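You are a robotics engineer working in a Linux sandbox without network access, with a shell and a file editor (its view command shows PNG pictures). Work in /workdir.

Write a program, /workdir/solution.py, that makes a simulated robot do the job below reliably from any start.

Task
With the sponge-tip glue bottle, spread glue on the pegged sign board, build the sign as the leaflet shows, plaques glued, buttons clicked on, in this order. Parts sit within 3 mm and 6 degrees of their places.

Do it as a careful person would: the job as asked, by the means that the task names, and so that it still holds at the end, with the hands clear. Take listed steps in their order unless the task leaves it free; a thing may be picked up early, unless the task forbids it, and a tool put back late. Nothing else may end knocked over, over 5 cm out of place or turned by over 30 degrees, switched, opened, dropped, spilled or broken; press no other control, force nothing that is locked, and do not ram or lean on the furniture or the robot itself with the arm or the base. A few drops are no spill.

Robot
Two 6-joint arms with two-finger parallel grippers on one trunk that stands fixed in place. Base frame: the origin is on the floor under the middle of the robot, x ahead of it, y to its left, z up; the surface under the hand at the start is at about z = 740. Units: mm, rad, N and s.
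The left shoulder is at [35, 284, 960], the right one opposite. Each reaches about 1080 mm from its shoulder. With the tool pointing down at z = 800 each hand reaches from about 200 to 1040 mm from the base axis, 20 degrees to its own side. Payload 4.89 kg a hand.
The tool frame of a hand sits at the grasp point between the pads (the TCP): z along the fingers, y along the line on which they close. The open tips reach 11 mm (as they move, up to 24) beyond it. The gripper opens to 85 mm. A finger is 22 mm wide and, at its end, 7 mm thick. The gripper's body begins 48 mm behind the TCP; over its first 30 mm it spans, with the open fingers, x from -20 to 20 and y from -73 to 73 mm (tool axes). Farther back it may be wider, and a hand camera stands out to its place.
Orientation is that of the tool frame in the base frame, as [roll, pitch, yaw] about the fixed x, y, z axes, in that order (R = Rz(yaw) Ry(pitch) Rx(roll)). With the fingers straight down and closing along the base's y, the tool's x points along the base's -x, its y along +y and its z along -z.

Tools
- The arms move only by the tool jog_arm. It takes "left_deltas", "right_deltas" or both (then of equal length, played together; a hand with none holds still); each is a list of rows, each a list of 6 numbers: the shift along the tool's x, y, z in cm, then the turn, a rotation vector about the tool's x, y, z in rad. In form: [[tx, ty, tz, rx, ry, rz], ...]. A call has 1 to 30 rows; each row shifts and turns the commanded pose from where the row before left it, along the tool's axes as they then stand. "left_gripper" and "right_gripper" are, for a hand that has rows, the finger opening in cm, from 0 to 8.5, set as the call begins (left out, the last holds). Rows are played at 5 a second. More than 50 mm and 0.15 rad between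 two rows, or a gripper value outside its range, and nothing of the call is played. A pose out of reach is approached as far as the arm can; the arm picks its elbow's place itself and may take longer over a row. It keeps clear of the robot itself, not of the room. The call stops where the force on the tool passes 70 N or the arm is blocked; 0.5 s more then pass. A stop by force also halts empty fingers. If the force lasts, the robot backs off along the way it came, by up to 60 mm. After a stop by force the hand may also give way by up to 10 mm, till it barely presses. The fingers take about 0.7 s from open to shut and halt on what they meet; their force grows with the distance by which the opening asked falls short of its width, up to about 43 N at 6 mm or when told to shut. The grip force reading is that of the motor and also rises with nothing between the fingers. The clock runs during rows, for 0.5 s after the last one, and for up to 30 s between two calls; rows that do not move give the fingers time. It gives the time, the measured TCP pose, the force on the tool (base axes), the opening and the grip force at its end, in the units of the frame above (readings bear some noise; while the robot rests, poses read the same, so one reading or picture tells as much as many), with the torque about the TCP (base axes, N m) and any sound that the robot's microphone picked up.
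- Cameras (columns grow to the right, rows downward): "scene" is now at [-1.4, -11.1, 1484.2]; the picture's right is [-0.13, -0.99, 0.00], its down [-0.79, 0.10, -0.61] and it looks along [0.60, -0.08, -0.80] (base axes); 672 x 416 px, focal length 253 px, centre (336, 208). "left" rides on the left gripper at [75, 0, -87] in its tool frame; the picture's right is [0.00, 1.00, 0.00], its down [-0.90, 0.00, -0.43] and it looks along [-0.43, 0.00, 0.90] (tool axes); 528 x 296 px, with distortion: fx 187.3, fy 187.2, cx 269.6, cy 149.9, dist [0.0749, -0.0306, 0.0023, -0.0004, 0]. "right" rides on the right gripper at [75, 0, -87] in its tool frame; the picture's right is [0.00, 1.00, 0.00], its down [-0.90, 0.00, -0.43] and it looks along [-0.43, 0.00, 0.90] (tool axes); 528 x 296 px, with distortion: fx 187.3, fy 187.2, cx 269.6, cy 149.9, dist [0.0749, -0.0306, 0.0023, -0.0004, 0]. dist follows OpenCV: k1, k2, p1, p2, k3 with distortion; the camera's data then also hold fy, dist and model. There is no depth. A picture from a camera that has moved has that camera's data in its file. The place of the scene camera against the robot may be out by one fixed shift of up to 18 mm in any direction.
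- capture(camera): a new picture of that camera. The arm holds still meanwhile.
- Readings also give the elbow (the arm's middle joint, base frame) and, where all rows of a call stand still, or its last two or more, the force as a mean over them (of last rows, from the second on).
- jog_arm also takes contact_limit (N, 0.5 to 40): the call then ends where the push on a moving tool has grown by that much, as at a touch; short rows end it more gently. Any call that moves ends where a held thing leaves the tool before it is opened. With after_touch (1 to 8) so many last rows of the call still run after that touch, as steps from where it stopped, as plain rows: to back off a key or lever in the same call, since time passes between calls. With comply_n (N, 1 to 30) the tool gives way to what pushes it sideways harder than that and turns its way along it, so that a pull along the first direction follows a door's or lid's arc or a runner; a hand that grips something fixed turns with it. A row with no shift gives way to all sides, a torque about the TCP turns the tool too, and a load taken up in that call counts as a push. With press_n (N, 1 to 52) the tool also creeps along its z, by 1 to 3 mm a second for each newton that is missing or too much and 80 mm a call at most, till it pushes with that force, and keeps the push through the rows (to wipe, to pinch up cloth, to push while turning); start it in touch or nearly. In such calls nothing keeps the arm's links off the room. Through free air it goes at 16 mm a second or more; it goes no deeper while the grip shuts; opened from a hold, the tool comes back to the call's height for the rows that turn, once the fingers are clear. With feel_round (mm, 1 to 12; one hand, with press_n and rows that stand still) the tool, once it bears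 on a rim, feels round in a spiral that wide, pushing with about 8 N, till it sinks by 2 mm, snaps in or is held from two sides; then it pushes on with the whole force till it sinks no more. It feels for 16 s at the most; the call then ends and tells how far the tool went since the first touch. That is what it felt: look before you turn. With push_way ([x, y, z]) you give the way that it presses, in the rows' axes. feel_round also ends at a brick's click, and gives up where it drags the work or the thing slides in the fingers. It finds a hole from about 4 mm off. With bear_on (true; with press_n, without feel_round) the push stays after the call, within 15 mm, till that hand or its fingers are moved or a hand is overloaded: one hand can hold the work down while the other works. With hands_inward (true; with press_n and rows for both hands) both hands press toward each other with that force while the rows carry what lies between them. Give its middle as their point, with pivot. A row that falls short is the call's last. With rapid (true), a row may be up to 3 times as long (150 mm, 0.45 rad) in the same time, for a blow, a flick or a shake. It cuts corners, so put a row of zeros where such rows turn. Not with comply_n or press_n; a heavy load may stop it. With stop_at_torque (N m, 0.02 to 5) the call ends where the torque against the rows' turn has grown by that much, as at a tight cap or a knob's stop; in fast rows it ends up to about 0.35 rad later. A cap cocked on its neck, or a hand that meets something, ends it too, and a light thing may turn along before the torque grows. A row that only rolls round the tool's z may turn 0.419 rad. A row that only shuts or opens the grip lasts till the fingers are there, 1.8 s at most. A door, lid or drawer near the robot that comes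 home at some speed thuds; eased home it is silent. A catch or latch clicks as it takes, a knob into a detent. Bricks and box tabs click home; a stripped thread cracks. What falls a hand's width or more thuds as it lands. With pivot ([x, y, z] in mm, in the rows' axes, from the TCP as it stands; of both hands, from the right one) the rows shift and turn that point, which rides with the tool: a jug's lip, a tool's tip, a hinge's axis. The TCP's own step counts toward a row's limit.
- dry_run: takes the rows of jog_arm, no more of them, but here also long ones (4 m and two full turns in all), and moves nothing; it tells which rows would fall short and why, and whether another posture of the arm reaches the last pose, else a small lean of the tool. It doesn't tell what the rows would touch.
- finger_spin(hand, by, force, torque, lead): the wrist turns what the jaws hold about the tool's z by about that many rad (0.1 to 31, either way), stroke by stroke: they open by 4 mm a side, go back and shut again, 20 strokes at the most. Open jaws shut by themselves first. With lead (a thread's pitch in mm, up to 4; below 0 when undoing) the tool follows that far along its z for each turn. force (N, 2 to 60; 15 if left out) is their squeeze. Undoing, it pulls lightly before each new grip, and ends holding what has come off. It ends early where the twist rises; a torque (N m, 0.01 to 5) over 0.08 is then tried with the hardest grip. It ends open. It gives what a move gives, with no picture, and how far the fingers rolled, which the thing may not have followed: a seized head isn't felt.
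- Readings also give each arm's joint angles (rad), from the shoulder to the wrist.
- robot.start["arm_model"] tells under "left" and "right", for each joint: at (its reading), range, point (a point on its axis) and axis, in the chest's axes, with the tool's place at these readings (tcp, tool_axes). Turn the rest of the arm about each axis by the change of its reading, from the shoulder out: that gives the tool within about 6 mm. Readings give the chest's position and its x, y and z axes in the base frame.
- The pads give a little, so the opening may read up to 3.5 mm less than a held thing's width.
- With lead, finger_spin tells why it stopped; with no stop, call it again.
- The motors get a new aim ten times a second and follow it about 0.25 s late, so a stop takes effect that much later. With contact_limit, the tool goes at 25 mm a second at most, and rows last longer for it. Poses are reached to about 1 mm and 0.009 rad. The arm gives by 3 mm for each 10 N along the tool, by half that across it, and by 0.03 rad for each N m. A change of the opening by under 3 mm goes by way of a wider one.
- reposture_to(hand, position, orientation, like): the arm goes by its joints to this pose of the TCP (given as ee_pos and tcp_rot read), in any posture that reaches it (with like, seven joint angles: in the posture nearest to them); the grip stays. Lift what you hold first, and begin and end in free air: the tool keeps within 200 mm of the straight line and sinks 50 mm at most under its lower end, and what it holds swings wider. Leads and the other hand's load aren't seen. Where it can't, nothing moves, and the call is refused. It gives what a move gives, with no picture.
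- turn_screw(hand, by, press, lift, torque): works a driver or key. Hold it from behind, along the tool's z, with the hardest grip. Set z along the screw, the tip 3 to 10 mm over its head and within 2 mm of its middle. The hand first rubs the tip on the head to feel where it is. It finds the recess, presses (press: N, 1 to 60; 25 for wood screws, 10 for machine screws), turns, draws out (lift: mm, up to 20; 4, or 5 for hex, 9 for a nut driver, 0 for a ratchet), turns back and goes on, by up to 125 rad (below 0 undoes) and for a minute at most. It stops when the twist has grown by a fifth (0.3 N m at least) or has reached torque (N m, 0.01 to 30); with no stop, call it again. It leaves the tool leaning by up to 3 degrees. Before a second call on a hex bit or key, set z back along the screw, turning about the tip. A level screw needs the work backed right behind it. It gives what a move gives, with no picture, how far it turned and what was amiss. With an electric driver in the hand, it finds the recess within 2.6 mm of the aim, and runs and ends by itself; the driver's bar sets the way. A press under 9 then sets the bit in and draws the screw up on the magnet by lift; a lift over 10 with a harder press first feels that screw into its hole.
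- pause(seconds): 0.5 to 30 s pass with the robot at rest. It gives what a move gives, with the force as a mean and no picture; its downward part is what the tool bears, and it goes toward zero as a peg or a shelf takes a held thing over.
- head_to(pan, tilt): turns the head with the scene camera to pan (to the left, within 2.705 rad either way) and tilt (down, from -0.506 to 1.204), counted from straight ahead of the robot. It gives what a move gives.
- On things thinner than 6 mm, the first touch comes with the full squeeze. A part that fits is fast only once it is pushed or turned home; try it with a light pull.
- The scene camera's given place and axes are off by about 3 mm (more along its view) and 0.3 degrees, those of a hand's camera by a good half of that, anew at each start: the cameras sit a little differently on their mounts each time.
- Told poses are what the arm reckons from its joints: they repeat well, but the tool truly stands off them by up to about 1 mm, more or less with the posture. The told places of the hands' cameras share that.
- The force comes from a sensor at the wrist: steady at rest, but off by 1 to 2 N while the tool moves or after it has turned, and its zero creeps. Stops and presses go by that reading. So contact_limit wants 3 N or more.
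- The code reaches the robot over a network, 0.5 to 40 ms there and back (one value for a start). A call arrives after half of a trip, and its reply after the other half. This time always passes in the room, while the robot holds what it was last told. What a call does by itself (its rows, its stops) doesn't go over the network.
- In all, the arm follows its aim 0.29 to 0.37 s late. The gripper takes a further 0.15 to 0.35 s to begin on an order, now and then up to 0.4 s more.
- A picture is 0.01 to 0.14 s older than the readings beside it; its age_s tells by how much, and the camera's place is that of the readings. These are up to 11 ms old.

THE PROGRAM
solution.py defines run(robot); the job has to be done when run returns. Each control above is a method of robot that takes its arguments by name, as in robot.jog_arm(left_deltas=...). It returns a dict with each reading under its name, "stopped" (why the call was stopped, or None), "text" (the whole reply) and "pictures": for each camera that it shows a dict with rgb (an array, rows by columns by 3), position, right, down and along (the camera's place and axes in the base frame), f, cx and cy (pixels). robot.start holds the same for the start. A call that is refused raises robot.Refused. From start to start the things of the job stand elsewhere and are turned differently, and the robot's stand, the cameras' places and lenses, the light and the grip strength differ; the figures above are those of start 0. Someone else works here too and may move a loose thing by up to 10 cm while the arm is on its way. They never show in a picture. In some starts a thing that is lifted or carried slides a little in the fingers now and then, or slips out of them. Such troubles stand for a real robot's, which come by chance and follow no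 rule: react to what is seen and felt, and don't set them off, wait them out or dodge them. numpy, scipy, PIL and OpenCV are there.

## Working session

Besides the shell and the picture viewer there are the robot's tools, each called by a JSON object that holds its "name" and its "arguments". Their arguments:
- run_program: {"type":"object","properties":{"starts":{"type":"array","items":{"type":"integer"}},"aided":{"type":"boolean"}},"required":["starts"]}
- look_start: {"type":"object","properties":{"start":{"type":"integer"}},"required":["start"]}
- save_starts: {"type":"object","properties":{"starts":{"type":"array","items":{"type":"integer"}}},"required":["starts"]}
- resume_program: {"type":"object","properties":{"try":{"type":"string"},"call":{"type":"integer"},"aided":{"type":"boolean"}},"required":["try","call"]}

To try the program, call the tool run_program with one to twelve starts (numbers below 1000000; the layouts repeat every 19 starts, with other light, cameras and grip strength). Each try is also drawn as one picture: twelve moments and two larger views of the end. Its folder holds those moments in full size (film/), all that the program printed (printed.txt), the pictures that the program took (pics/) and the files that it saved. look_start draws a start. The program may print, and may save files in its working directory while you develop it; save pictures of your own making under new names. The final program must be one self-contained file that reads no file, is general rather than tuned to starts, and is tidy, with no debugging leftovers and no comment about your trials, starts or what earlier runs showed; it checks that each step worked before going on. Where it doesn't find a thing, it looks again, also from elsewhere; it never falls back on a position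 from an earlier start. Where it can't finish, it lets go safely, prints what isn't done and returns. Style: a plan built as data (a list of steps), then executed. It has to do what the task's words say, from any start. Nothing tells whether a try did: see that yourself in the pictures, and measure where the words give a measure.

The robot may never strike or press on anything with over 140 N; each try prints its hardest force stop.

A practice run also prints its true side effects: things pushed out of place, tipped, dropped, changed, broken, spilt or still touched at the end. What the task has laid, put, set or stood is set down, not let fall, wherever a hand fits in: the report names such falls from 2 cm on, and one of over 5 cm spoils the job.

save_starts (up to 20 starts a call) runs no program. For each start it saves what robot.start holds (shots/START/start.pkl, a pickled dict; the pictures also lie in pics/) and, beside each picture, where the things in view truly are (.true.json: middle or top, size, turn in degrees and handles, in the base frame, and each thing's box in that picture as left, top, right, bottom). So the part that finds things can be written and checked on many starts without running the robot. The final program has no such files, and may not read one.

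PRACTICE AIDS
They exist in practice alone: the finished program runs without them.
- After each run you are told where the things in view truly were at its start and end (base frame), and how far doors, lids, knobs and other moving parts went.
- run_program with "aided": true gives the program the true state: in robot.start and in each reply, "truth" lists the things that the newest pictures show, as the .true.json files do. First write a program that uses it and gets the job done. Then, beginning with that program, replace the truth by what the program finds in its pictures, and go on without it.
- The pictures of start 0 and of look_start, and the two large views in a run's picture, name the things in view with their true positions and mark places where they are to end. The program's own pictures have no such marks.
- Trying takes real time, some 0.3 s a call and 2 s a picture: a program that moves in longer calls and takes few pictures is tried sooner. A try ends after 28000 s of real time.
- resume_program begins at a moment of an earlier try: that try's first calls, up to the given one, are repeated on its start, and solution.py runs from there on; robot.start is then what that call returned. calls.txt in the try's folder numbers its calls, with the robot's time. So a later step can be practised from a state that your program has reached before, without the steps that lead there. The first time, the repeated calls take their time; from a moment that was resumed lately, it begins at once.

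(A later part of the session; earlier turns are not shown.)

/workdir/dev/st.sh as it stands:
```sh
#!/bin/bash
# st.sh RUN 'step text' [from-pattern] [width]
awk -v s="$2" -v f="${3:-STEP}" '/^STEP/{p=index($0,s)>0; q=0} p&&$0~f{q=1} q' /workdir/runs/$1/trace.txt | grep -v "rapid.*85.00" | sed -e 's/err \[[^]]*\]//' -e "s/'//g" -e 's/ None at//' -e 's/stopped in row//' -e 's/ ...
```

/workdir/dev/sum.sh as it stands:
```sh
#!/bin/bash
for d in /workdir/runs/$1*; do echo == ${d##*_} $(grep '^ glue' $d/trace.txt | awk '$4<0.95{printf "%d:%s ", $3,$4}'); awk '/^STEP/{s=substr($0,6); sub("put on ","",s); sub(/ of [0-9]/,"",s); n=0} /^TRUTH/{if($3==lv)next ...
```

{"name": "run_program", "arguments": {"starts": [57,74,66,41,44,48,49,52,53,54,69,93], "aided": true}}

```text
start 57: the program ran to its end; ended at 1055 s after 678 calls; force stops 0; side effects: none; picture: runs/022_start57/film.png
truly, at the start (base frame, mm): sponge-tip glue bottle middle [547.0, -107.0, 770.0], turned 0.0 degrees; pegged sign board middle [591.0, -40.0, 761.0], turned -90.0 degrees; gingham plaque middle [703.0, 331.0, 750.0], turned -97.0 degrees; drilled red h letter middle [421.0, 332.0, 749.0], turned 46.0 degrees; drilled red o letter middle [682.0, 207.0, 752.0], turned -1.0 degrees; gingham plaque middle [594.0, 313.0, 750.0], turned -92.0 degrees; drilled green h letter middle [574.0, 197.0, 752.0], turned 59.0 degrees; drilled green o letter middle [733.0, 131.0, 752.0], turned 88.0 degrees; gingham plaque middle [500.0, 312.0, 750.0], turned -88.0 degrees; drilled red h letter middle [415.0, 234.0, 746.0], turned -103.0 degrees; drilled red o letter middle [464.0, 109.0, 752.0], turned -34.0 degrees; long frame rail middle [596.0, -355.0, 756.0], turned -90.0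 degrees; short frame rail middle [514.0, -305.0, 756.0], turned 0.0 degrees; gold snowflake middle [406.0, -282.0, 745.0], turned -86.0 degrees; long frame rail middle [596.0, -405.0, 756.0], turned -90.0 degrees; short frame rail middle [633.0, -494.0, 750.0], turned -137.0 degrees
truly, at the end (base frame, mm): sponge-tip glue bottle middle [576.0, -195.0, 795.0], turned -171.0 degrees; pegged sign board middle [590.0, -30.0, 761.0], turned -93.0 degrees; gingham plaque middle [496.0, -25.0, 758.0], turned 87.0 degrees; drilled red h letter middle [684.0, -8.0, 768.0], turned -93.0 degrees; drilled red o letter middle [495.0, -52.0, 768.0], turned -93.0 degrees; gingham plaque middle [590.0, -30.0, 758.0], turned -92.0 degrees; drilled green h letter middle [591.0, -3.0, 768.0], turned -93.0 degrees; drilled green o letter middle [588.0, -57.0, 768.0], turned 87.0 degrees; gingham plaque middle [683.0, -34.0, 758.0], turned 87.0 degrees; drilled red h letter middle [497.0, 2.0, 768.0], turned 87.0 degrees; drilled red o letter middle [682.0, -61.0, 768.0], turned -93.0 degrees; long frame rail middle [593.0, 42.0, 764.0], turned -93.0 degrees; short frame rail middle [443.0, -22.0, 764.0], turned 87.0 degrees; gold snowflake middle [636.0, -32.0, 759.0], turned -93.0 degrees; long frame rail middle [586.0, -102.0, 764.0], turned -93.0 degrees; short frame rail middle [736.0, -37.0, 764.0], turned -93.0 degrees
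The sign is built.
setbacks 1

start 74: the program ran to its end; ended at 771 s after 481 calls; force stops 0; side effects: none; picture: runs/022_start74/film.png
truly, at the start (base frame, mm): sponge-tip glue bottle middle [288.0, -182.0, 795.0], turned 140.0 degrees; pegged sign board middle [385.0, -45.0, 761.0], turned -90.0 degrees; gingham plaque middle [526.0, 361.0, 750.0], turned -58.0 degrees; drilled red h letter middle [322.0, 375.0, 751.0], turned 179.0 degrees; drilled red o letter middle [512.0, 197.0, 752.0], turned -172.0 degrees; gingham plaque middle [345.0, 287.0, 750.0], turned 1.0 degrees; drilled green h letter middle [313.0, 111.0, 752.0], turned 118.0 degrees; drilled green o letter middle [260.0, 199.0, 752.0], turned -103.0 degrees; gingham plaque middle [232.0, 351.0, 748.0], turned 75.0 degrees; drilled red h letter middle [491.0, 83.0, 752.0], turned -99.0 degrees; drilled red o letter middle [407.0, 90.0, 752.0], turned 124.0 degrees; long frame rail middle [396.0, -355.0, 756.0], turned -90.0 degrees; short frame rail middle [314.0, -305.0, 756.0], turned 0.0 degrees; gold snowflake middle [531.0, -154.0, 749.0], turned 5.0 degrees; long frame rail middle [421.0, -406.0, 756.0], turned 98.0 degrees; short frame rail middle [539.0, -323.0, 756.0], turned 1.0 degrees
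truly, at the end (base frame, mm): sponge-tip glue bottle middle [288.0, -197.0, 795.0], turned 140.0 degrees; pegged sign board middle [384.0, -44.0, 761.0], turned -90.0 degrees; gingham plaque middle [384.0, -44.0, 759.0], turned -90.0 degrees; drilled red h letter middle [322.0, 375.0, 751.0], turned 179.0 degrees; drilled red o letter middle [512.0, 197.0, 752.0], turned -172.0 degrees; gingham plaque middle [478.0, -45.0, 758.0], turned -90.0 degrees; drilled green h letter middle [313.0, 111.0, 752.0], turned 118.0 degrees; drilled green o letter middle [260.0, 199.0, 752.0], turned -103.0 degrees; gingham plaque middle [227.0, 324.0, 748.0], turned 78.0 degrees; drilled red h letter middle [491.0, 83.0, 752.0], turned -99.0 degrees; drilled red o letter middle [407.0, 90.0, 752.0], turned 124.0 degrees; long frame rail middle [396.0, -355.0, 756.0], turned -90.0 degrees; short frame rail middle [314.0, -305.0, 756.0], turned 0.0 degrees; gold snowflake middle [531.0, -154.0, 749.0], turned 5.0 degrees; long frame rail middle [421.0, -406.0, 756.0], turned 98.0 degrees; short frame rail middle [539.0, -323.0, 756.0], turned 1.0 degrees
too many setbacks a pose is out of reach
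setbacks 5

start 66: the program ran to its end; ended at 958 s after 626 calls; force stops 0; side effects: none; picture: runs/022_start66/film.png
truly, at the start (base frame, mm): sponge-tip glue bottle middle [266.0, -185.0, 789.0], turned -146.0 degrees; pegged sign board middle [441.0, 10.0, 761.0], turned -90.0 degrees; gingham plaque middle [624.0, 359.0, 748.0], turned 169.0 degrees; drilled red h letter middle [459.0, 146.0, 752.0], turned 129.0 degrees; drilled red o letter middle [306.0, 181.0, 752.0], turned 161.0 degrees; gingham plaque middle [443.0, 439.0, 749.0], turned 103.0 degrees; drilled green h letter middle [570.0, 442.0, 749.0], turned -172.0 degrees; drilled green o letter middle [654.0, 266.0, 746.0], turned -151.0 degrees; gingham plaque middle [323.0, 448.0, 748.0], turned -28.0 degrees; drilled red h letter middle [466.0, 255.0, 752.0], turned -34.0 degrees; drilled red o letter middle [259.0, 332.0, 746.0], turned -13.0 degrees; long frame rail middle [446.0, -305.0, 756.0], turned -90.0 degrees; short frame rail middle [364.0, -255.0, 756.0], turned 0.0 degrees; gold snowflake middle [302.0, -103.0, 749.0], turned -45.0 degrees; long frame rail middle [591.0, -453.0, 750.0], turned -60.0 degrees; short frame rail middle [516.0, -187.0, 756.0], turned 151.0 degrees
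truly, at the end (base frame, mm): sponge-tip glue bottle middle [310.0, -185.0, 795.0], turned -146.0 degrees; pegged sign board middle [441.0, 11.0, 761.0], turned -90.0 degrees; gingham plaque middle [535.0, 11.0, 759.0], turned 90.0 degrees; drilled red h letter middle [347.0, 37.0, 768.0], turned 90.0 degrees; drilled red o letter middle [535.0, -16.0, 769.0], turned 90.0 degrees; gingham plaque middle [442.0, 10.0, 759.0], turned -90.0 degrees; drilled green h letter middle [441.0, 38.0, 769.0], turned 90.0 degrees; drilled green o letter middle [441.0, -16.0, 769.0], turned 90.0 degrees; gingham plaque middle [347.0, 10.0, 758.0], turned -90.0 degrees; drilled red h letter middle [535.0, 38.0, 769.0], turned -90.0 degrees; drilled red o letter middle [347.0, -16.0, 768.0], turned 90.0 degrees; long frame rail middle [441.0, 82.0, 764.0], turned -90.0 degrees; short frame rail middle [588.0, 11.0, 764.0], turned 90.0 degrees; gold snowflake middle [394.0, 11.0, 759.0], turned -150.0 degrees; long frame rail middle [442.0, -61.0, 764.0], turned -90.0 degrees; short frame rail middle [294.0, 10.0, 764.0], turned -90.0 degrees
The sign is built.
setbacks 0

start 41: the program ran to its end; ended at 980 s after 611 calls; force stops 0; side effects: none; picture: runs/022_start41/film.png
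truly, at the start (base frame, mm): sponge-tip glue bottle middle [675.0, -207.0, 789.0], turned 156.0 degrees; pegged sign board middle [491.0, -40.0, 761.0], turned -90.0 degrees; gingham plaque middle [600.0, 370.0, 750.0], turned -22.0 degrees; drilled red h letter middle [416.0, 102.0, 752.0], turned -14.0 degrees; drilled red o letter middle [564.0, 189.0, 752.0], turned 158.0 degrees; gingham plaque middle [491.0, 303.0, 750.0], turned -93.0 degrees; drilled green h letter middle [322.0, 147.0, 749.0], turned -104.0 degrees; drilled green o letter middle [641.0, 135.0, 751.0], turned -149.0 degrees; gingham plaque middle [370.0, 310.0, 750.0], turned -10.0 degrees; drilled red h letter middle [766.0, 218.0, 746.0], turned 100.0 degrees; drilled red o letter middle [521.0, 86.0, 752.0], turned 95.0 degrees; long frame rail middle [607.0, -350.0, 756.0], turned 92.0 degrees; short frame rail middle [367.0, -292.0, 756.0], turned -83.0 degrees; gold snowflake middle [548.0, -282.0, 751.0], turned -179.0 degrees; long frame rail middle [486.0, -469.0, 754.0], turned -112.0 degrees; short frame rail middle [604.0, -209.0, 756.0], turned -94.0 degrees
truly, at the end (base frame, mm): sponge-tip glue bottle middle [476.0, -196.0, 795.0], turned 156.0 degrees; pegged sign board middle [490.0, -41.0, 761.0], turned -90.0 degrees; gingham plaque middle [397.0, -42.0, 758.0], turned -90.0 degrees; drilled red h letter middle [584.0, -14.0, 768.0], turned -90.0 degrees; drilled red o letter middle [585.0, -68.0, 768.0], turned 90.0 degrees; gingham plaque middle [585.0, -41.0, 758.0], turned 90.0 degrees; drilled green h letter middle [491.0, -15.0, 768.0], turned -90.0 degrees; drilled green o letter middle [491.0, -68.0, 768.0], turned 90.0 degrees; gingham plaque middle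 [491.0, -41.0, 758.0], turned -90.0 degrees; drilled red h letter middle [397.0, -15.0, 768.0], turned 90.0 degrees; drilled red o letter middle [397.0, -68.0, 768.0], turned 90.0 degrees; long frame rail middle [491.0, -114.0, 764.0], turned 90.0 degrees; short frame rail middle [344.0, -42.0, 764.0], turned -90.0 degrees; gold snowflake middle [538.0, -41.0, 759.0], turned 150.0 degrees; long frame rail middle [491.0, 31.0, 764.0], turned -90.0 degrees; short frame rail middle [638.0, -41.0, 764.0], turned -90.0 degrees
The sign is built.
setbacks 0

start 44: the program ran to its end; ended at 1091 s after 696 calls; force stops 0; side effects: none; picture: runs/022_start44/film.png
truly, at the start (base frame, mm): sponge-tip glue bottle middle [706.0, -198.0, 778.0], turned -153.0 degrees; pegged sign board middle [491.0, -40.0, 761.0], turned -90.0 degrees; gingham plaque middle [670.0, 391.0, 744.0], turned -28.0 degrees; drilled red h letter middle [487.0, 84.0, 752.0], turned -10.0 degrees; drilled red o letter middle [666.0, 86.0, 746.0], turned -174.0 degrees; gingham plaque middle [476.0, 304.0, 750.0], turned -87.0 degrees; drilled green h letter middle [716.0, 255.0, 746.0], turned -114.0 degrees; drilled green o letter middle [361.0, 133.0, 752.0], turned -83.0 degrees; gingham plaque middle [426.0, 439.0, 744.0], turned 34.0 degrees; drilled red h letter middle [623.0, 160.0, 752.0], turned 98.0 degrees; drilled red o letter middle [293.0, 246.0, 746.0], turned 45.0 degrees; long frame rail middle [496.0, -355.0, 756.0], turned -90.0 degrees; short frame rail middle [438.0, -294.0, 756.0], turned 1.0 degrees; gold snowflake middle [427.0, -186.0, 751.0], turned 151.0 degrees; long frame rail middle [496.0, -405.0, 756.0], turned -90.0 degrees; short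 frame rail middle [568.0, -218.0, 756.0], turned 179.0 degrees
truly, at the end (base frame, mm): sponge-tip glue bottle middle [475.0, -195.0, 795.0], turned 169.0 degrees; pegged sign board middle [491.0, -40.0, 761.0], turned -90.0 degrees; gingham plaque middle [491.0, -40.0, 758.0], turned -91.0 degrees; drilled red h letter middle [397.0, -12.0, 768.0], turned -89.0 degrees; drilled red o letter middle [585.0, -68.0, 768.0], turned 90.0 degrees; gingham plaque middle [586.0, -41.0, 758.0], turned 90.0 degrees; drilled green h letter middle [491.0, -13.0, 768.0], turned 90.0 degrees; drilled green o letter middle [491.0, -67.0, 768.0], turned -90.0 degrees; gingham plaque middle [398.0, -39.0, 758.0], turned 89.0 degrees; drilled red h letter middle [585.0, -14.0, 768.0], turned 90.0 degrees; drilled red o letter middle [397.0, -66.0, 769.0], turned 90.0 degrees; long frame rail middle [492.0, 32.0, 764.0], turned -91.0 degrees; short frame rail middle [638.0, -41.0, 764.0], turned 89.0 degrees; gold snowflake middle [539.0, -40.0, 759.0], turned 149.0 degrees; long frame rail middle [491.0, -112.0, 764.0], turned -90.0 degrees; short frame rail middle [345.0, -39.0, 764.0], turned -90.0 degrees
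The sign is built.
setbacks 1

start 48: the program ran to its end; ended at 1058 s after 672 calls; force stops 0; side effects: none; picture: runs/022_start48/film.png
truly, at the start (base frame, mm): sponge-tip glue bottle middle [418.0, -156.0, 789.0], turned 161.0 degrees; pegged sign board middle [591.0, -40.0, 761.0], turned -90.0 degrees; gingham plaque middle [748.0, 365.0, 748.0], turned -93.0 degrees; drilled red h letter middle [590.0, 263.0, 752.0], turned -165.0 degrees; drilled red o letter middle [686.0, 190.0, 752.0], turned -94.0 degrees; gingham plaque middle [809.0, 233.0, 744.0], turned 173.0 degrees; drilled green h letter middle [518.0, 94.0, 752.0], turned 126.0 degrees; drilled green o letter middle [451.0, 185.0, 752.0], turned 25.0 degrees; gingham plaque middle [501.0, 394.0, 748.0], turned -93.0 degrees; drilled red h letter middle [651.0, 381.0, 750.0], turned 63.0 degrees; drilled red o letter middle [770.0, 123.0, 746.0], turned -86.0 degrees; long frame rail middle [596.0, -355.0, 756.0], turned -90.0 degrees; short frame rail middle [514.0, -305.0, 756.0], turned 0.0 degrees; gold snowflake middle [731.0, -155.0, 750.0], turned 45.0 degrees; long frame rail middle [596.0, -405.0, 756.0], turned -90.0 degrees; short frame rail middle [624.0, -534.0, 750.0], turned 23.0 degrees
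truly, at the end (base frame, mm): sponge-tip glue bottle middle [576.0, -195.0, 795.0], turned 131.0 degrees; pegged sign board middle [590.0, -40.0, 761.0], turned -90.0 degrees; gingham plaque middle [590.0, -40.0, 758.0], turned 90.0 degrees; drilled red h letter middle [684.0, -12.0, 768.0], turned 91.0 degrees; drilled red o letter middle [684.0, -67.0, 768.0], turned -90.0 degrees; gingham plaque middle [684.0, -40.0, 758.0], turned 90.0 degrees; drilled green h letter middle [590.0, -13.0, 768.0], turned 90.0 degrees; drilled green o letter middle [590.0, -67.0, 768.0], turned -90.0 degrees; gingham plaque middle [496.0, -40.0, 758.0], turned 90.0 degrees; drilled red h letter middle [496.0, -14.0, 768.0], turned -89.0 degrees; drilled red o letter middle [496.0, -68.0, 768.0], turned -90.0 degrees; long frame rail middle [590.0, 32.0, 764.0], turned -90.0 degrees; short frame rail middle [737.0, -39.0, 764.0], turned 90.0 degrees; gold snowflake middle [543.0, -40.0, 759.0], turned -29.0 degrees; long frame rail middle [591.0, -112.0, 764.0], turned -90.0 degrees; short frame rail middle [443.0, -40.0, 764.0], turned 90.0 degrees
The sign is built.
setbacks 1

start 49: the program ran to its end; ended at 935 s after 598 calls; force stops 0; side effects: none; picture: runs/022_start49/film.png
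truly, at the start (base frame, mm): sponge-tip glue bottle middle [453.0, -171.0, 795.0], turned -178.0 degrees; pegged sign board middle [634.0, -52.0, 761.0], turned -92.0 degrees; gingham plaque middle [728.0, 320.0, 750.0], turned -106.0 degrees; drilled red h letter middle [662.0, 189.0, 752.0], turned 165.0 degrees; drilled red o letter middle [420.0, 252.0, 749.0], turned 109.0 degrees; gingham plaque middle [585.0, 302.0, 750.0], turned -90.0 degrees; drilled green h letter middle [591.0, 189.0, 752.0], turned -86.0 degrees; drilled green o letter middle [465.0, 130.0, 752.0], turned 166.0 degrees; gingham plaque middle [492.0, 297.0, 750.0], turned -86.0 degrees; drilled red h letter middle [753.0, 173.0, 750.0], turned -95.0 degrees; drilled red o letter middle [680.0, 95.0, 752.0], turned 29.0 degrees; long frame rail middle [596.0, -355.0, 756.0], turned -90.0 degrees; short frame rail middle [488.0, -523.0, 750.0], turned 70.0 degrees; gold snowflake middle [521.0, -292.0, 751.0], turned 75.0 degrees; long frame rail middle [596.0, -405.0, 756.0], turned -90.0 degrees; short frame rail middle [678.0, -305.0, 756.0], turned 0.0 degrees
truly, at the end (base frame, mm): sponge-tip glue bottle middle [575.0, -195.0, 795.0], turned 152.0 degrees; pegged sign board middle [634.0, -52.0, 761.0], turned -92.0 degrees; gingham plaque middle [539.0, -49.0, 759.0], turned 89.0 degrees; drilled red h letter middle [729.0, -28.0, 768.0], turned 88.0 degrees; drilled red o letter middle [539.0, -77.0, 769.0], turned 88.0 degrees; gingham plaque middle [728.0, -55.0, 758.0], turned 88.0 degrees; drilled green h letter middle [635.0, -25.0, 768.0], turned -92.0 degrees; drilled green o letter middle [633.0, -79.0, 768.0], turned 88.0 degrees; gingham plaque middle [634.0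, -52.0, 758.0], turned -91.0 degrees; drilled red h letter middle [541.0, -22.0, 769.0], turned -91.0 degrees; drilled red o letter middle [727.0, -82.0, 768.0], turned 88.0 degrees; long frame rail middle [632.0, -124.0, 764.0], turned -92.0 degrees; short frame rail middle [781.0, -56.0, 764.0], turned -92.0 degrees; gold snowflake middle [681.0, -53.0, 759.0], turned 88.0 degrees; long frame rail middle [636.0, 20.0, 764.0], turned -92.0 degrees; short frame rail middle [487.0, -47.0, 764.0], turned 88.0 degrees
The sign is built.
setbacks 0

start 52: the program ran to its end; ended at 949 s after 592 calls; force stops 0; side effects: none; picture: runs/022_start52/film.png
truly, at the start (base frame, mm): sponge-tip glue bottle middle [266.0, -193.0, 789.0], turned 80.0 degrees; pegged sign board middle [441.0, 24.0, 761.0], turned -86.0 degrees; gingham plaque middle [719.0, 298.0, 744.0], turned -132.0 degrees; drilled red h letter middle [317.0, 236.0, 752.0], turned -15.0 degrees; drilled red o letter middle [510.0, 170.0, 752.0], turned 5.0 degrees; gingham plaque middle [474.0, 422.0, 750.0], turned 159.0 degrees; drilled green h letter middle [612.0, 203.0, 750.0], turned 115.0 degrees; drilled green o letter middle [386.0, 239.0, 752.0], turned -85.0 degrees; gingham plaque middle [314.0, 376.0, 750.0], turned 142.0 degrees; drilled red h letter middle [529.0, 327.0, 752.0], turned 169.0 degrees; drilled red o letter middle [447.0, 172.0, 752.0], turned -84.0 degrees; long frame rail middle [446.0, -305.0, 756.0], turned -90.0 degrees; short frame rail middle [364.0, -255.0, 756.0], turned 0.0 degrees; gold snowflake middle [520.0, -206.0, 751.0], turned 147.0 degrees; long frame rail middle [421.0, -473.0, 750.0], turned -118.0 degrees; short frame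 rail middle [518.0, -274.0, 756.0], turned 180.0 degrees
truly, at the end (base frame, mm): sponge-tip glue bottle middle [310.0, -193.0, 795.0], turned 80.0 degrees; pegged sign board middle [440.0, 23.0, 761.0], turned -86.0 degrees; gingham plaque middle [440.0, 23.0, 758.0], turned 94.0 degrees; drilled red h letter middle [345.0, 44.0, 769.0], turned -86.0 degrees; drilled red o letter middle [536.0, 2.0, 769.0], turned -86.0 degrees; gingham plaque middle [534.0, 29.0, 759.0], turned 94.0 degrees; drilled green h letter middle [439.0, 50.0, 768.0], turned 93.0 degrees; drilled green o letter middle [442.0, -4.0, 768.0], turned -86.0 degrees; gingham plaque middle [347.0, 18.0, 759.0], turned 94.0 degrees; drilled red h letter middle [532.0, 56.0, 768.0], turned 94.0 degrees; drilled red o letter middle [348.0, -10.0, 769.0], turned -86.0 degrees; long frame rail middle [436.0, 95.0, 764.0], turned -86.0 degrees; short frame rail middle [587.0, 33.0, 764.0], turned 94.0 degrees; gold snowflake middle [487.0, 27.0, 759.0], turned 154.0 degrees; long frame rail middle [445.0, -48.0, 764.0], turned -86.0 degrees; short frame rail middle [294.0, 14.0, 764.0], turned -86.0 degrees
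The sign is built.
setbacks 0

start 53: the program ran to its end; ended at 1018 s after 618 calls; force stops 0; side effects: none; picture: runs/022_start53/film.png
truly, at the start (base frame, mm): sponge-tip glue bottle middle [571.0, -242.0, 795.0], turned 53.0 degrees; pegged sign board middle [441.0, 10.0, 761.0], turned -90.0 degrees; gingham plaque middle [556.0, 370.0, 750.0], turned 118.0 degrees; drilled red h letter middle [271.0, 202.0, 749.0], turned -124.0 degrees; drilled red o letter middle [297.0, 134.0, 751.0], turned 178.0 degrees; gingham plaque middle [441.0, 353.0, 750.0], turned -93.0 degrees; drilled green h letter middle [266.0, 286.0, 746.0], turned 105.0 degrees; drilled green o letter middle [446.0, 239.0, 752.0], turned 104.0 degrees; gingham plaque middle [291.0, 394.0, 750.0], turned -117.0 degrees; drilled red h letter middle [529.0, 241.0, 752.0], turned 105.0 degrees; drilled red o letter middle [543.0, 141.0, 752.0], turned 69.0 degrees; long frame rail middle [533.0, -291.0, 756.0], turned 91.0 degrees; short frame rail middle [247.0, -218.0, 750.0], turned -88.0 degrees; gold snowflake middle [596.0, -125.0, 751.0], turned 154.0 degrees; long frame rail middle [446.0, -355.0, 756.0], turned -90.0 degrees; short frame rail middle [377.0, -467.0, 750.0], turned 160.0 degrees
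truly, at the end (base frame, mm): sponge-tip glue bottle middle [570.0, -241.0, 795.0], turned 53.0 degrees; pegged sign board middle [440.0, 10.0, 761.0], turned -89.0 degrees; gingham plaque middle [440.0, 10.0, 758.0], turned 91.0 degrees; drilled red h letter middle [346.0, 37.0, 768.0], turned -89.0 degrees; drilled red o letter middle [346.0, -17.0, 768.0], turned 89.0 degrees; gingham plaque middle [534.0, 11.0, 758.0], turned 90.0 degrees; drilled green h letter middle [440.0, 37.0, 768.0], turned 91.0 degrees; drilled green o letter middle [440.0, -17.0, 768.0], turned 90.0 degrees; gingham plaque middle [346.0, 10.0, 758.0], turned -89.0 degrees; drilled red h letter middle [534.0, 38.0, 768.0], turned 91.0 degrees; drilled red o letter middle [534.0, -16.0, 768.0], turned -90.0 degrees; long frame rail middle [440.0, 83.0, 764.0], turned 91.0 degrees; short frame rail middle [293.0, 9.0, 764.0], turned -90.0 degrees; gold snowflake middle [393.0, 10.0, 759.0], turned 150.0 degrees; long frame rail middle [441.0, -61.0, 764.0], turned -89.0 degrees; short frame rail middle [587.0, 12.0, 764.0], turned -89.0 degrees
The sign is built.
setbacks 0

start 54: the program ran to its end; ended at 975 s after 635 calls; force stops 0; side effects: none; picture: runs/022_start54/film.png
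truly, at the start (base frame, mm): sponge-tip glue bottle middle [600.0, -395.0, 789.0], turned -76.0 degrees; pegged sign board middle [691.0, 60.0, 761.0], turned -90.0 degrees; gingham plaque middle [848.0, 482.0, 748.0], turned -28.0 degrees; drilled red h letter middle [812.0, 212.0, 752.0], turned 174.0 degrees; drilled red o letter middle [620.0, 280.0, 752.0], turned -1.0 degrees; gingham plaque middle [691.0, 403.0, 750.0], turned -93.0 degrees; drilled green h letter middle [764.0, 301.0, 752.0], turned -82.0 degrees; drilled green o letter middle [560.0, 219.0, 752.0], turned 180.0 degrees; gingham plaque middle [597.0, 403.0, 750.0], turned -89.0 degrees; drilled red h letter middle [523.0, 298.0, 749.0], turned -114.0 degrees; drilled red o letter middle [924.0, 363.0, 746.0], turned -131.0 degrees; long frame rail middle [696.0, -255.0, 756.0], turned -90.0 degrees; short frame rail middle [566.0, -130.0, 756.0], turned 158.0 degrees; gold snowflake middle [696.0, 209.0, 751.0], turned -76.0 degrees; long frame rail middle [696.0, -305.0, 756.0], turned -90.0 degrees; short frame rail middle [783.0, -162.0, 756.0], turned 136.0 degrees
truly, at the end (base frame, mm): sponge-tip glue bottle middle [598.0, -395.0, 789.0], turned -80.0 degrees; pegged sign board middle [691.0, 60.0, 761.0], turned -90.0 degrees; gingham plaque middle [597.0, 60.0, 758.0], turned -90.0 degrees; drilled red h letter middle [785.0, 87.0, 768.0], turned 90.0 degrees; drilled red o letter middle [785.0, 33.0, 768.0], turned -90.0 degrees; gingham plaque middle [691.0, 60.0, 758.0], turned 90.0 degrees; drilled green h letter middle [691.0, 87.0, 769.0], turned -90.0 degrees; drilled green o letter middle [691.0, 33.0, 768.0], turned 90.0 degrees; gingham plaque middle [785.0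, 60.0, 758.0], turned 90.0 degrees; drilled red h letter middle [597.0, 87.0, 768.0], turned 90.0 degrees; drilled red o letter middle [597.0, 32.0, 768.0], turned 90.0 degrees; long frame rail middle [692.0, -13.0, 764.0], turned -90.0 degrees; short frame rail middle [838.0, 60.0, 764.0], turned 90.0 degrees; gold snowflake middle [738.0, 60.0, 759.0], turned -89.0 degrees; long frame rail middle [691.0, 132.0, 764.0], turned -90.0 degrees; short frame rail middle [544.0, 59.0, 764.0], turned -90.0 degrees
The sign is built.
setbacks 0

start 69: the program ran to its end; ended at 1191 s after 741 calls; force stops 0; side effects: none; picture: runs/022_start69/film.png
truly, at the start (base frame, mm): sponge-tip glue bottle middle [675.0, -208.0, 789.0], turned -64.0 degrees; pegged sign board middle [496.0, -50.0, 761.0], turned -88.0 degrees; gingham plaque middle [673.0, 310.0, 747.0], turned 116.0 degrees; drilled red h letter middle [311.0, 334.0, 746.0], turned 2.0 degrees; drilled red o letter middle [564.0, 349.0, 752.0], turned 172.0 degrees; gingham plaque middle [491.0, 303.0, 750.0], turned -93.0 degrees; drilled green h letter middle [481.0, 176.0, 752.0], turned 1.0 degrees; drilled green o letter middle [342.0, 175.0, 751.0], turned 94.0 degrees; gingham plaque middle [403.0, 387.0, 749.0], turned -86.0 degrees; drilled red h letter middle [579.0, 81.0, 752.0], turned -9.0 degrees; drilled red o letter middle [491.0, 115.0, 752.0], turned -84.0 degrees; long frame rail middle [496.0, -355.0, 756.0], turned -90.0 degrees; short frame rail middle [481.0, -512.0, 750.0], turned -143.0 degrees; gold snowflake middle [502.0, -232.0, 751.0], turned 102.0 degrees; long frame rail middle [496.0, -405.0, 756.0], turned -90.0 degrees; short frame rail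 middle [649.0, -296.0, 756.0], turned 157.0 degrees
truly, at the end (base frame, mm): sponge-tip glue bottle middle [477.0, -196.0, 795.0], turned -64.0 degrees; pegged sign board middle [496.0, -49.0, 761.0], turned -88.0 degrees; gingham plaque middle [496.0, -50.0, 759.0], turned 92.0 degrees; drilled red h letter middle [401.0, -25.0, 768.0], turned 92.0 degrees; drilled red o letter middle [403.0, -79.0, 768.0], turned 92.0 degrees; gingham plaque middle [590.0, -46.0, 758.0], turned 92.0 degrees; drilled green h letter middle [495.0, -22.0, 769.0], turned -88.0 degrees; drilled green o letter middle [497.0, -76.0, 769.0], turned 91.0 degrees; gingham plaque middle [402.0, -53.0, 758.0], turned 92.0 degrees; drilled red h letter middle [589.0, -18.0, 768.0], turned -89.0 degrees; drilled red o letter middle [591.0, -73.0, 768.0], turned -88.0 degrees; long frame rail middle [499.0, -121.0, 764.0], turned -88.0 degrees; short frame rail middle [643.0, -44.0, 764.0], turned -88.0 degrees; gold snowflake middle [449.0, -51.0, 759.0], turned -28.0 degrees; long frame rail middle [494.0, 23.0, 764.0], turned -88.0 degrees; short frame rail middle [349.0, -54.0, 764.0], turned -88.0 degrees
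The sign is built.
setbacks 2

start 93: the program ran to its end; ended at 843 s after 537 calls; force stops 0; side effects: none; picture: runs/022_start93/film.png
truly, at the start (base frame, mm): sponge-tip glue bottle middle [288.0, -182.0, 795.0], turned 140.0 degrees; pegged sign board middle [385.0, -45.0, 761.0], turned -90.0 degrees; gingham plaque middle [526.0, 361.0, 750.0], turned -58.0 degrees; drilled red h letter middle [322.0, 374.0, 751.0], turned 179.0 degrees; drilled red o letter middle [512.0, 197.0, 752.0], turned -172.0 degrees; gingham plaque middle [345.0, 287.0, 750.0], turned 1.0 degrees; drilled green h letter middle [313.0, 111.0, 752.0], turned 118.0 degrees; drilled green o letter middle [260.0, 199.0, 752.0], turned -103.0 degrees; gingham plaque middle [232.0, 351.0, 748.0], turned 75.0 degrees; drilled red h letter middle [491.0, 83.0, 752.0], turned -99.0 degrees; drilled red o letter middle [407.0, 90.0, 752.0], turned 124.0 degrees; long frame rail middle [396.0, -355.0, 756.0], turned -90.0 degrees; short frame rail middle [314.0, -305.0, 756.0], turned 0.0 degrees; gold snowflake middle [531.0, -154.0, 749.0], turned 5.0 degrees; long frame rail middle [421.0, -406.0, 756.0], turned 97.0 degrees; short frame rail middle [539.0, -323.0, 756.0], turned 1.0 degrees
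truly, at the end (base frame, mm): sponge-tip glue bottle middle [287.0, -181.0, 795.0], turned 150.0 degrees; pegged sign board middle [384.0, -45.0, 761.0], turned -90.0 degrees; gingham plaque middle [384.0, -44.0, 758.0], turned -90.0 degrees; drilled red h letter middle [322.0, 374.0, 751.0], turned 179.0 degrees; drilled red o letter middle [512.0, 197.0, 752.0], turned -172.0 degrees; gingham plaque middle [478.0, -44.0, 758.0], turned 90.0 degrees; drilled green h letter middle [313.0, 111.0, 752.0], turned 118.0 degrees; drilled green o letter middle [260.0, 199.0, 752.0], turned -103.0 degrees; gingham plaque middle [224.0, 306.0, 748.0], turned 82.0 degrees; drilled red h letter middle [491.0, 83.0, 752.0], turned -99.0 degrees; drilled red o letter middle [407.0, 90.0, 752.0], turned 124.0 degrees; long frame rail middle [396.0, -355.0, 756.0], turned -90.0 degrees; short frame rail middle [314.0, -305.0, 756.0], turned 0.0 degrees; gold snowflake middle [531.0, -154.0, 749.0], turned 5.0 degrees; long frame rail middle [421.0, -406.0, 756.0], turned 97.0 degrees; short frame rail middle [539.0, -323.0, 756.0], turned 1.0 degrees
too many setbacks stopped in row 9 (left hand): the arm was blocked (arm near the robot's body); the commanded pose is now the measured one
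setbacks 5
```

```bash
cd /workdir && dev/sum.sh 022 220 8; grep -h bias runs/022*/trace.txt | tr '\n' ' '; echo; dev/st.sh 022_start74 'plaque 3' STEP 200 | grep -v "glue\|board\| r " | head -50
```

```text
== start41
[green O 2] TRUTH 93 green o [707. 163. 746.] -154.00 0
find_again 

== start44 115:0.00 115:0.00 115:0.33
[spread the glue] SETBACK the sponge leaves too little glue view 36 [0.75 0.69 0.69] [run, run, spread_glue]
[green H 2] TRUTH 106 green h [744. 322. 746.] -115.00 0
find_again TRUTH 107 green h [754. 345. 746.] -118.00 0

== start48
tamp [red H 3] SETBACK the red H doesnt go home view 84 [0.7 0.62 0.62] [mount, tamp]

== start49

== start52

== start53
[snowflake 2] TRUTH 68 snowflake [ 541. -137. 751.] 145.00 0
find_again tamp tamp 

== start54
tamp tamp tamp 

== start57 73:0.93
tamp [snowflake 2] TRUTH 70 board [589. -30. 761.] -92.00 0
 SETBACK the board has moved view 70 [0.67 0.33 0.37] [mount, check_seat, follow_board]
tamp [short rail 1] TRUTH 122 short rail [ 494. -328. 756.] 1.00 0
find_again 

== start66
tamp 

== start69
tamp tamp [long rail 2] SETBACK stopped in row 2 (right hand): the held thing left the tool view 118 [0.5 0.64 0.52] [thread, travel, follow, _play2, play]
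 TRUTH 139 long rail [ 488. -409. 756.] -91.00 0
 SETBACK the fingers missed the long rail view 139 [0.55 0.83 0.57] [mount, fetch, take, pick_up, close_on]

== start74
[plaque 1] TRUTH 48 plaque [358. 220. 750.] 3.00 0
find_again slide_out find_again [plaque 3] TRUTH 64 plaque [227. 325. 748.] 79.00 6
slide_out find_again slide_out find_again slide_out find_again slide_out find_again slide_out SETBACK a pose is out of reach view 87 [0.82 0.52 0.67] [hover, travel, follow, _play2, play]
slide_out SETBACK a pose is out of reach view 117 [0.62 0.62 0.65] [hover, travel, follow, _play2, play]
slide_out SETBACK a pose is out of reach view 137 [1.06 1.05 0.82] [hover, travel, follow, _play2, play]
slide_out SETBACK a pose is out of reach view 157 [0.53 1.06 1.04] [hover, travel, follow, _play2, play]
slide_out SETBACK a pose is out of reach view 177 [0.79 0.78 0.75] [hover, travel, follow, _play2, play]

== start93
slide_out find_again slide_out find_again [plaque 3] TRUTH 64 plaque [229. 320. 748.] 77.00 6
slide_out find_again slide_out find_again slide_out find_again slide_out find_again TRUTH 84 plaque [235. 307. 749.] 79.00 7
 SETBACK the plaque cant be picked up view 85 [0.88 0.65 0.74] [glue_on, mount, fetch, take]
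slide_out find_again TRUTH 117 plaque [224. 306. 748.] 82.00 6
slide_out SETBACK stopped in row 9 (left hand): the arm was blocked (arm near the robots body) view 120 [0.9 0.7 0.77] [hover, travel, follow, _play2, play]
slide_out SETBACK stopped in row 9 (left hand): the arm was blocked (arm near the robots body) view 140 [1.05 1.03 1.02] [hover, travel, follow, _play2, play]
slide_out SETBACK stopped in row 8 (left hand): the arm was blocked (arm near the robots body) view 160 [0.08 0.13 0.14] [hover, travel, follow, _play2, play]
slide_out 

 bias right [-0.04  0.58 -0.2 ]  bias left [ 0.85 -1.23 -1.59]  bias right [ 1.65  1.86 -1.03]  bias left [ 0.73  1.66 -0.77]  bias right [-0.14  0.24  1.35]  bias left [-1.1   0.11  0.36]  bias right [-0.96 -0.46 -0.24]  bias left [-0.93  0.13 -1.59]  bias right [2.84 1.66 0.2 ]  bias left [ 2.18  0.95 -0.22]  bias right [ 1.26 -0.72  0.92]  bias left [ 1.73 -0.35 -1.35]  bias left [ 0.8   1.3  -1.51]  bias right [ 0.56  2.59 -0.26]  bias right [ 1.75  1.75 -1.64]  bias left [ 1.58  1.78 -0.45]  bias right [-2.59  0.95  0.67]  bias left [-2.51  0.49  0.09]  bias right [-0.5   1.91 -0.34]  bias left [-0.41  3.07 -0.08]  bias right [-1.62  0.55 -0.1 ]  bias left [-1.22  0.9  -0.5 ]  bias right [-1.52 -0.49 -0.19]  bias left [-0.93 -0.36  1.29] 
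STEP put on plaque 3 of 3
 DO slide_out
 . 313.90 l 14 {rapid: True} [ 482.48 364.9 1289.7 ] F [-2.3, -4.1, 0.3] w 64.50 
 refit plaque [61, 62, 63] True [0.69 0.55 0.77 0.66 0.89 0.66 0.89 0.66] col 1.00 moved [-0.13 -0.51 -0.16 -3.09 -5.57 0.44] z 747.90 tilt 6.09 6.09
 DO find_again
TRUTH surprise 64 gingham plaque [227. 325. 748.] 79.00 6
 DO slide_out
 refit plaque [66, 67, 68] True [0.67 0.86 0.87 0.65 0.88 0.65 0.88 0.64] col 1.00 moved [ 0.13 -0.05 0.33 2.76 -0.55 0.17] z 747.48 tilt 5.78 5.78
 DO find_again
 DO slide_out
 refit plaque [71, 72, 73] True [0.68 0.74 0.91 0.64 0.88 0.64 0.88 0.64] col 1.00 moved [-0.06 -0.34 -0.24 0.78 0.58 0.31] z 747.20 tilt 5.82 5.82
 DO find_again
 DO slide_out
 . 394.60 l 9 {rapid: True} 30 at [196.58 384.2 793.1 ] F [-1.4, -4.4, 1.2] w 30.40 
 refit plaque [76, 77, 78] True [0.57 0.73 0.76 0.52 0.82 0.52 0.82 0.52] col 1.00 moved [ 0.37 -0.13 0.83 1.97 1.95 -0.7 ] z 747.87 tilt 5.64 5.64
 . 396.60 l 1 {} 0 at [196.58 384.3 792.5 ] F [-1.2, -4.0, 0.9] w 0.00 
 . 398.70 l 7 {contact_limit: 4} [197.28 384.2 773.4 ] F [-0.3, -0.3, -0.3] w 0.00 
 . 400.80 l 7 {contact_limit: 3.5} [207.28 366.7 773.5 ] F [0.1, 0.2, -0.3] w 0.00 
 . 402.10 l 3 {} [207.88 366.9 808.4 ] F [0.2, -0.1, -0.8] w 0.00 
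 DO find_again
 DO slide_out
 . 416.30 l 9 {rapid: True} 30 at [192.08 365. 793.5 ] F [0.5, -0.6, 0.2] w 30.40 
 refit plaque [81, 82, 83] True [0.59 0.71 0.81 0.52 0.82 0.52 0.82 0.52] col 1.00 moved [-0.07 -0.07 -0.3 0.89 -3.92 0.81] z 747.41 tilt 6.03 6.03
 . 418.40 l 1 {} 0 at [192.18 365.1 793.4 ] F [0.0, -0.8, 0.4] w 0.00 
 . 420.40 l 7 {contact_limit: 4} [191.88 365.5 773.2 ] F [0.1, -0.3, -0.1] w 0.00 
 . 422.60 l 7 {contact_limit: 3.5} [205.88 351.2 773.3 ] F [0.0, 0.4, -0.1] w 0.00 
 . 423.90 l 3 {} [206.38 351.5 808.6 ] F [0.1, 0.3, -0.6] w 0.00 
 DO find_again
 DO slide_out
SETBACK a pose is out of reach view 87 [0.82 0.52 0.67] [hover, travel, follow, _play2, play]
 . 437.80 l 9 {rapid: True} 30 at [189.88 346.1 810. ] F [0.9, 1.2, -0.3] w 30.40 {left hand out of reach, approached as far as the arm can: "row 8 (row 8: the arm would meet the robots body; short by
 . 439.50 l 5 {} [189.68 345.8 879.8 ] F [0.8, 1.3, -0.8] w 30.40 
 . 456.00 l 8 {rapid: True} [ 478.08 363.9 1289.1 ] F [-0.3, 0.4, -1.7] w 85.30 
 choose right [ 287.34 -179.97 794.94] merit 8.05 hold [-0. -0. 25.] w 33 tilt 0.47 room 60.00
 choose right [ 287.16 -180.45 795. ] merit 8.08 hold [-0. -0. 25.] w 33 tilt 0.00 room 60.00
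 DO slide_out
SETBACK a pose is out of reach view 117 [0.62 0.62 0.65] [hover, travel, follow, _play2, play]
 . 562.90 l 9 {rapid: True} 30 at [190.18 346.3 808.6 ] F [0.7, 1.7, -0.5] w 29.60 {left hand out of reach, approached as far as the arm can: "row 8 (row 8: the arm would meet the robots body; short b
 . 564.60 l 5 {} [190.58 346.1 880.1 ] F [0.4, 1.4, -0.9] w 29.60 
 . 581.40 l 8 {rapid: True} [ 480.98 365.5 1290. ] F [-1.3, 0.8, -1.0] w 85.30 
 DO slide_out
SETBACK a pose is out of reach view 137 [1.06 1.05 0.82] [hover, travel, follow, _play2, play]
 . 632.40 l 9 {rapid: True} 30 at [191.18 346.3 808.3 ] F [0.4, 1.9, -0.2] w 29.90 {left hand out of reach, approached as far as the arm can: "row 8 (row 8: the arm would meet the robots body; short b
 . 634.10 l 5 {} [190.28 346.4 880.3 ] F [1.1, 1.2, -1.3] w 29.90 
 . 650.70 l 8 {rapid: True} [ 478.98 363.8 1290.4 ] F [-1.1, 0.5, -1.4] w 85.30 
 DO slide_out
SETBACK a pose is out of reach view 157 [0.53 1.06 1.04] [hover, travel, follow, _play2, play]
 . 702.20 l 9 {rapid: True} 30 at [190.58 346.7 810.1 ] F [0.5, 1.4, -0.4] w 30.40 {left hand out of reach, approached as far as the arm can: "row 8 (row 8: the arm would meet the robots body; short b
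 . 703.90 l 5 {} [190.68 346.5 879.5 ] F [0.1, 1.3, -1.1] w 30.40 
 . 720.30 l 8 {rapid: True} [ 478.88 365.2 1289.6 ] F [-1.3, 0.6, -0.8] w 85.30 
```

View /workdir/shots/17/pics/000_scene.png

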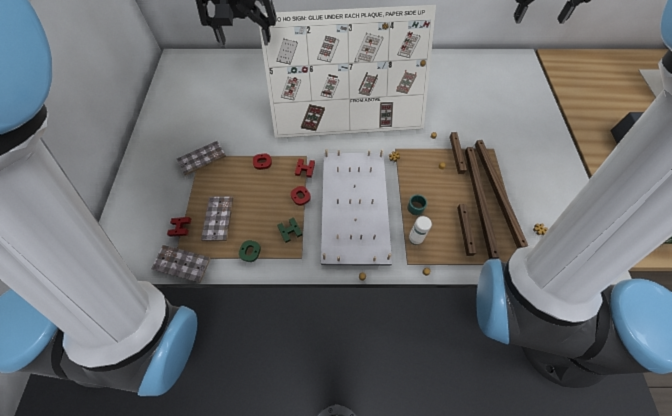

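```bash
cd /workdir && cat dev/reach.py dev/x1.py dev/x2.py | head -70; grep -h "out of reach" runs/022_start74/trace.txt | head -2 | cut -c1-500; ls runs/*/*.pkl | grep -v log.pkl | head; grep -h "blocked\|out of reach" runs/*/trace.txt | grep "^   \." | sed -e 's/err \[[^]]*\]//' | awk '{print $3,$8,$9,$10,$11,$12}' | sort | uniq | head -40
```

```text
import sys,re; sys.path.insert(0,'/workdir/dev')
from lib import *
O=pickle.load(open('runs/016_start17/dry.pkl','rb'))
class R: start=pickle.load(open('shots/17/start.pkl','rb'))
A={h:Arm(R,h) for h in('left','right')}
for a in A.values(): a.wall=5000
D={}
for h,x,y,yaw,tilt,g,r in O:
    t=r['text']; c='.' if 'every row' in t else 'b' if 'body' in t else 'a' if 'other arm' in t else 'j' if 'at its end' in t else 'r'
    ok=min(A[h].ease(g),A[h].ease(shift(z=70)@g))>3
    D[h,tilt,x,y,yaw]=(c.upper() if c!='.' else '.') if ok else (c if c!='.' else '+')
for h,tilts in(('right',(0,.3)),('left',(0,.3,.6))):
    print(h,tilts,'cols y=0,150,250,330,390,450,510')
    for x in (170, 200, 230, 260, 290, 320, 380, 450):
        print(x,' | '.join(' '.join(''.join(D[h,t,x,y,w] for w in(0,1.57,-1.57)) for y in (0, 150, 250, 330, 390, 450, 510)) for t in tilts))
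if len(sys.argv)>1: print({re.search(r'joint \d',r['text']).group(0) for *_,r in O if 'at its end' in r['text']}, R.start['arm_model']['right']['range'], R.start['arm_model']['right']['point'])
def run(robot):
    try:
        w = Workplace(robot); t0 = time.process_time()
        w.find_board_and_leaflet(); note('board', place_of(w.board), 'leaf', place_of(w.leaflet.pose), w.leaflet.score)
        w.survey(True)
        LOG.append(('mounts', {a.hand: a.mount for a in w.arms})); LOG.append(('board', w.board))
        for t in w.loose: note(t.kind.name, place_of(t.pose), np.degrees(tilt_of(t.pose)), t.score)
        note('cpu', time.process_time() - t0)
        w.park(w.left)
        if abs(w.board[0, 3] - 591) < 5 and robot.start['left_ee_pos'][2] > 1000:
            a = w.right; w.travel(a, shift(480, -200, 900) @ FINGERS_DOWN)
            for p in [(x, -420, 775) for x in (260, 290, 320, 350)] + [(x, -200, 775) for x in (200, 230, 260)] + [(x, y, 775) for y in (0, 200, 350, 450) for x in (190, 230, 280)]:
                for yaw in (0, 1.5, -1.5):
                    g = shift(*p) @ turn(z=yaw) @ FINGERS_DOWN; s = inv(a.pose) @ g
                    note(p, yaw, np.array(a.posture(g)), robot.dry_run(right_deltas=[[*map(float, place_of(s) / 10), *map(float, rotvec(s))]])['text'][:260])
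    except Exception:
        print(traceback.format_exc())
    dump()
def pull(j,y):
    a=j.left; tool=j.board@shift(0,y,8-6+tip_reach(58))@FINGERS_DOWN
    tool=max((tool,tool@turn(z=PI)),key=a.ease)
    j.travel(a,shift(z=35)@tool,66); a.settle(shift(z=25)@tool,[(0,0,20)],.6); a.touch_down(25,6,4); a.grip(0)
    z=a.pose[2,3]; f0=a.reply['left_ft_force'][2]; out=[]
    for k in range(4):
        a.go(shift(z=1.5)@a.pose,contact_limit=20); r=a.read(a.robot.pause(seconds=.5)); out.append((round(a.pose[2,3]-z,1),round(r['left_ft_force'][2]-f0,1)))
    v=a.look(); print(y,r['t'],out,[(t['name'][:6],t['centre'][2],t['tilt']) for t in LOG[-1][1]['truth'] if 'board' in t['name'] or 'plaque' in t['name']])
    a.touch_down(8,8,1.5); j.let_go(a,6)
def bond(j):
    for y in (-94,0,94): pull(j,y)
def make_plan(): return [Step('bond',bond)]
SETBACK a pose is out of reach view 87 [0.82 0.52 0.67] ['hover', 'travel', 'follow', '_play2', 'play']
   . 437.80 l 9 {'rapid': True} 30 at [189.88 346.1  810.  ] err [-0.01 -0.2  16.9   0.13  5.7   2.33] F [0.9, 1.2, -0.3] w 30.40  {'left hand out of reach, approached as far as the arm can': "row 8 (row 8: the arm would meet the robot's body; short by 17.0 mm and 0.0 rad)"}
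runs/005_start0/views.pkl
runs/005_start13/views.pkl
runs/005_start17/views.pkl
runs/005_start5/views.pkl
runs/005_start6/views.pkl
runs/005_start8/views.pkl
runs/006_start13/views.pkl
runs/016_start17/dry.pkl
l at [ 228.6 -244.4 864.7]
l at [ 238.3 -287. 909.
l at [ 827.5 360.1 1031.8]
l at [ 830.6 359.5 1023.9]
l at [178.17 272.94 856.89] F
l at [178.37 272.74 857.19] F
l at [178.37 272.94 867.69] F
l at [178.97 273.64 856.49] F
l at [189.78 345.9 809.9 ]
l at [189.88 346.1 810. ]
l at [190.18 346.3 808.6 ]
l at [190.58 346.7 810.1 ]
l at [191.18 346.3 808.3 ]
l at [535.3 393.9 893.7] F
l at [535.4 393.5 892.4] F
l at [535.6 395.4 893.5] F
r at [ 505.6 186.7 1033.8]
r at [ 505.7 184.8 1032.2]
r at [ 505.7 185.4 1031.3]
r at [ 505.8 186.5 1032.8]
r at [ 505.9 186.4 1033.5]
r at [ 506. 185.7 1032.7]
r at [ 506. 186.2 1032.7]
r at [ 506. 186.6 1033.7]
r at [ 506.3 185.5 1032.2]
r at [ 506.4 186. 1032.5]
r at [ 506.6 185.1 1032.3]
r at [ 506.6 185.6 1032.9]
r at [ 506.7 186.6 1033.1]
r at [ 507.1 186.5 1031.7]
r at [ 507.3 185.6 1032.5]
```

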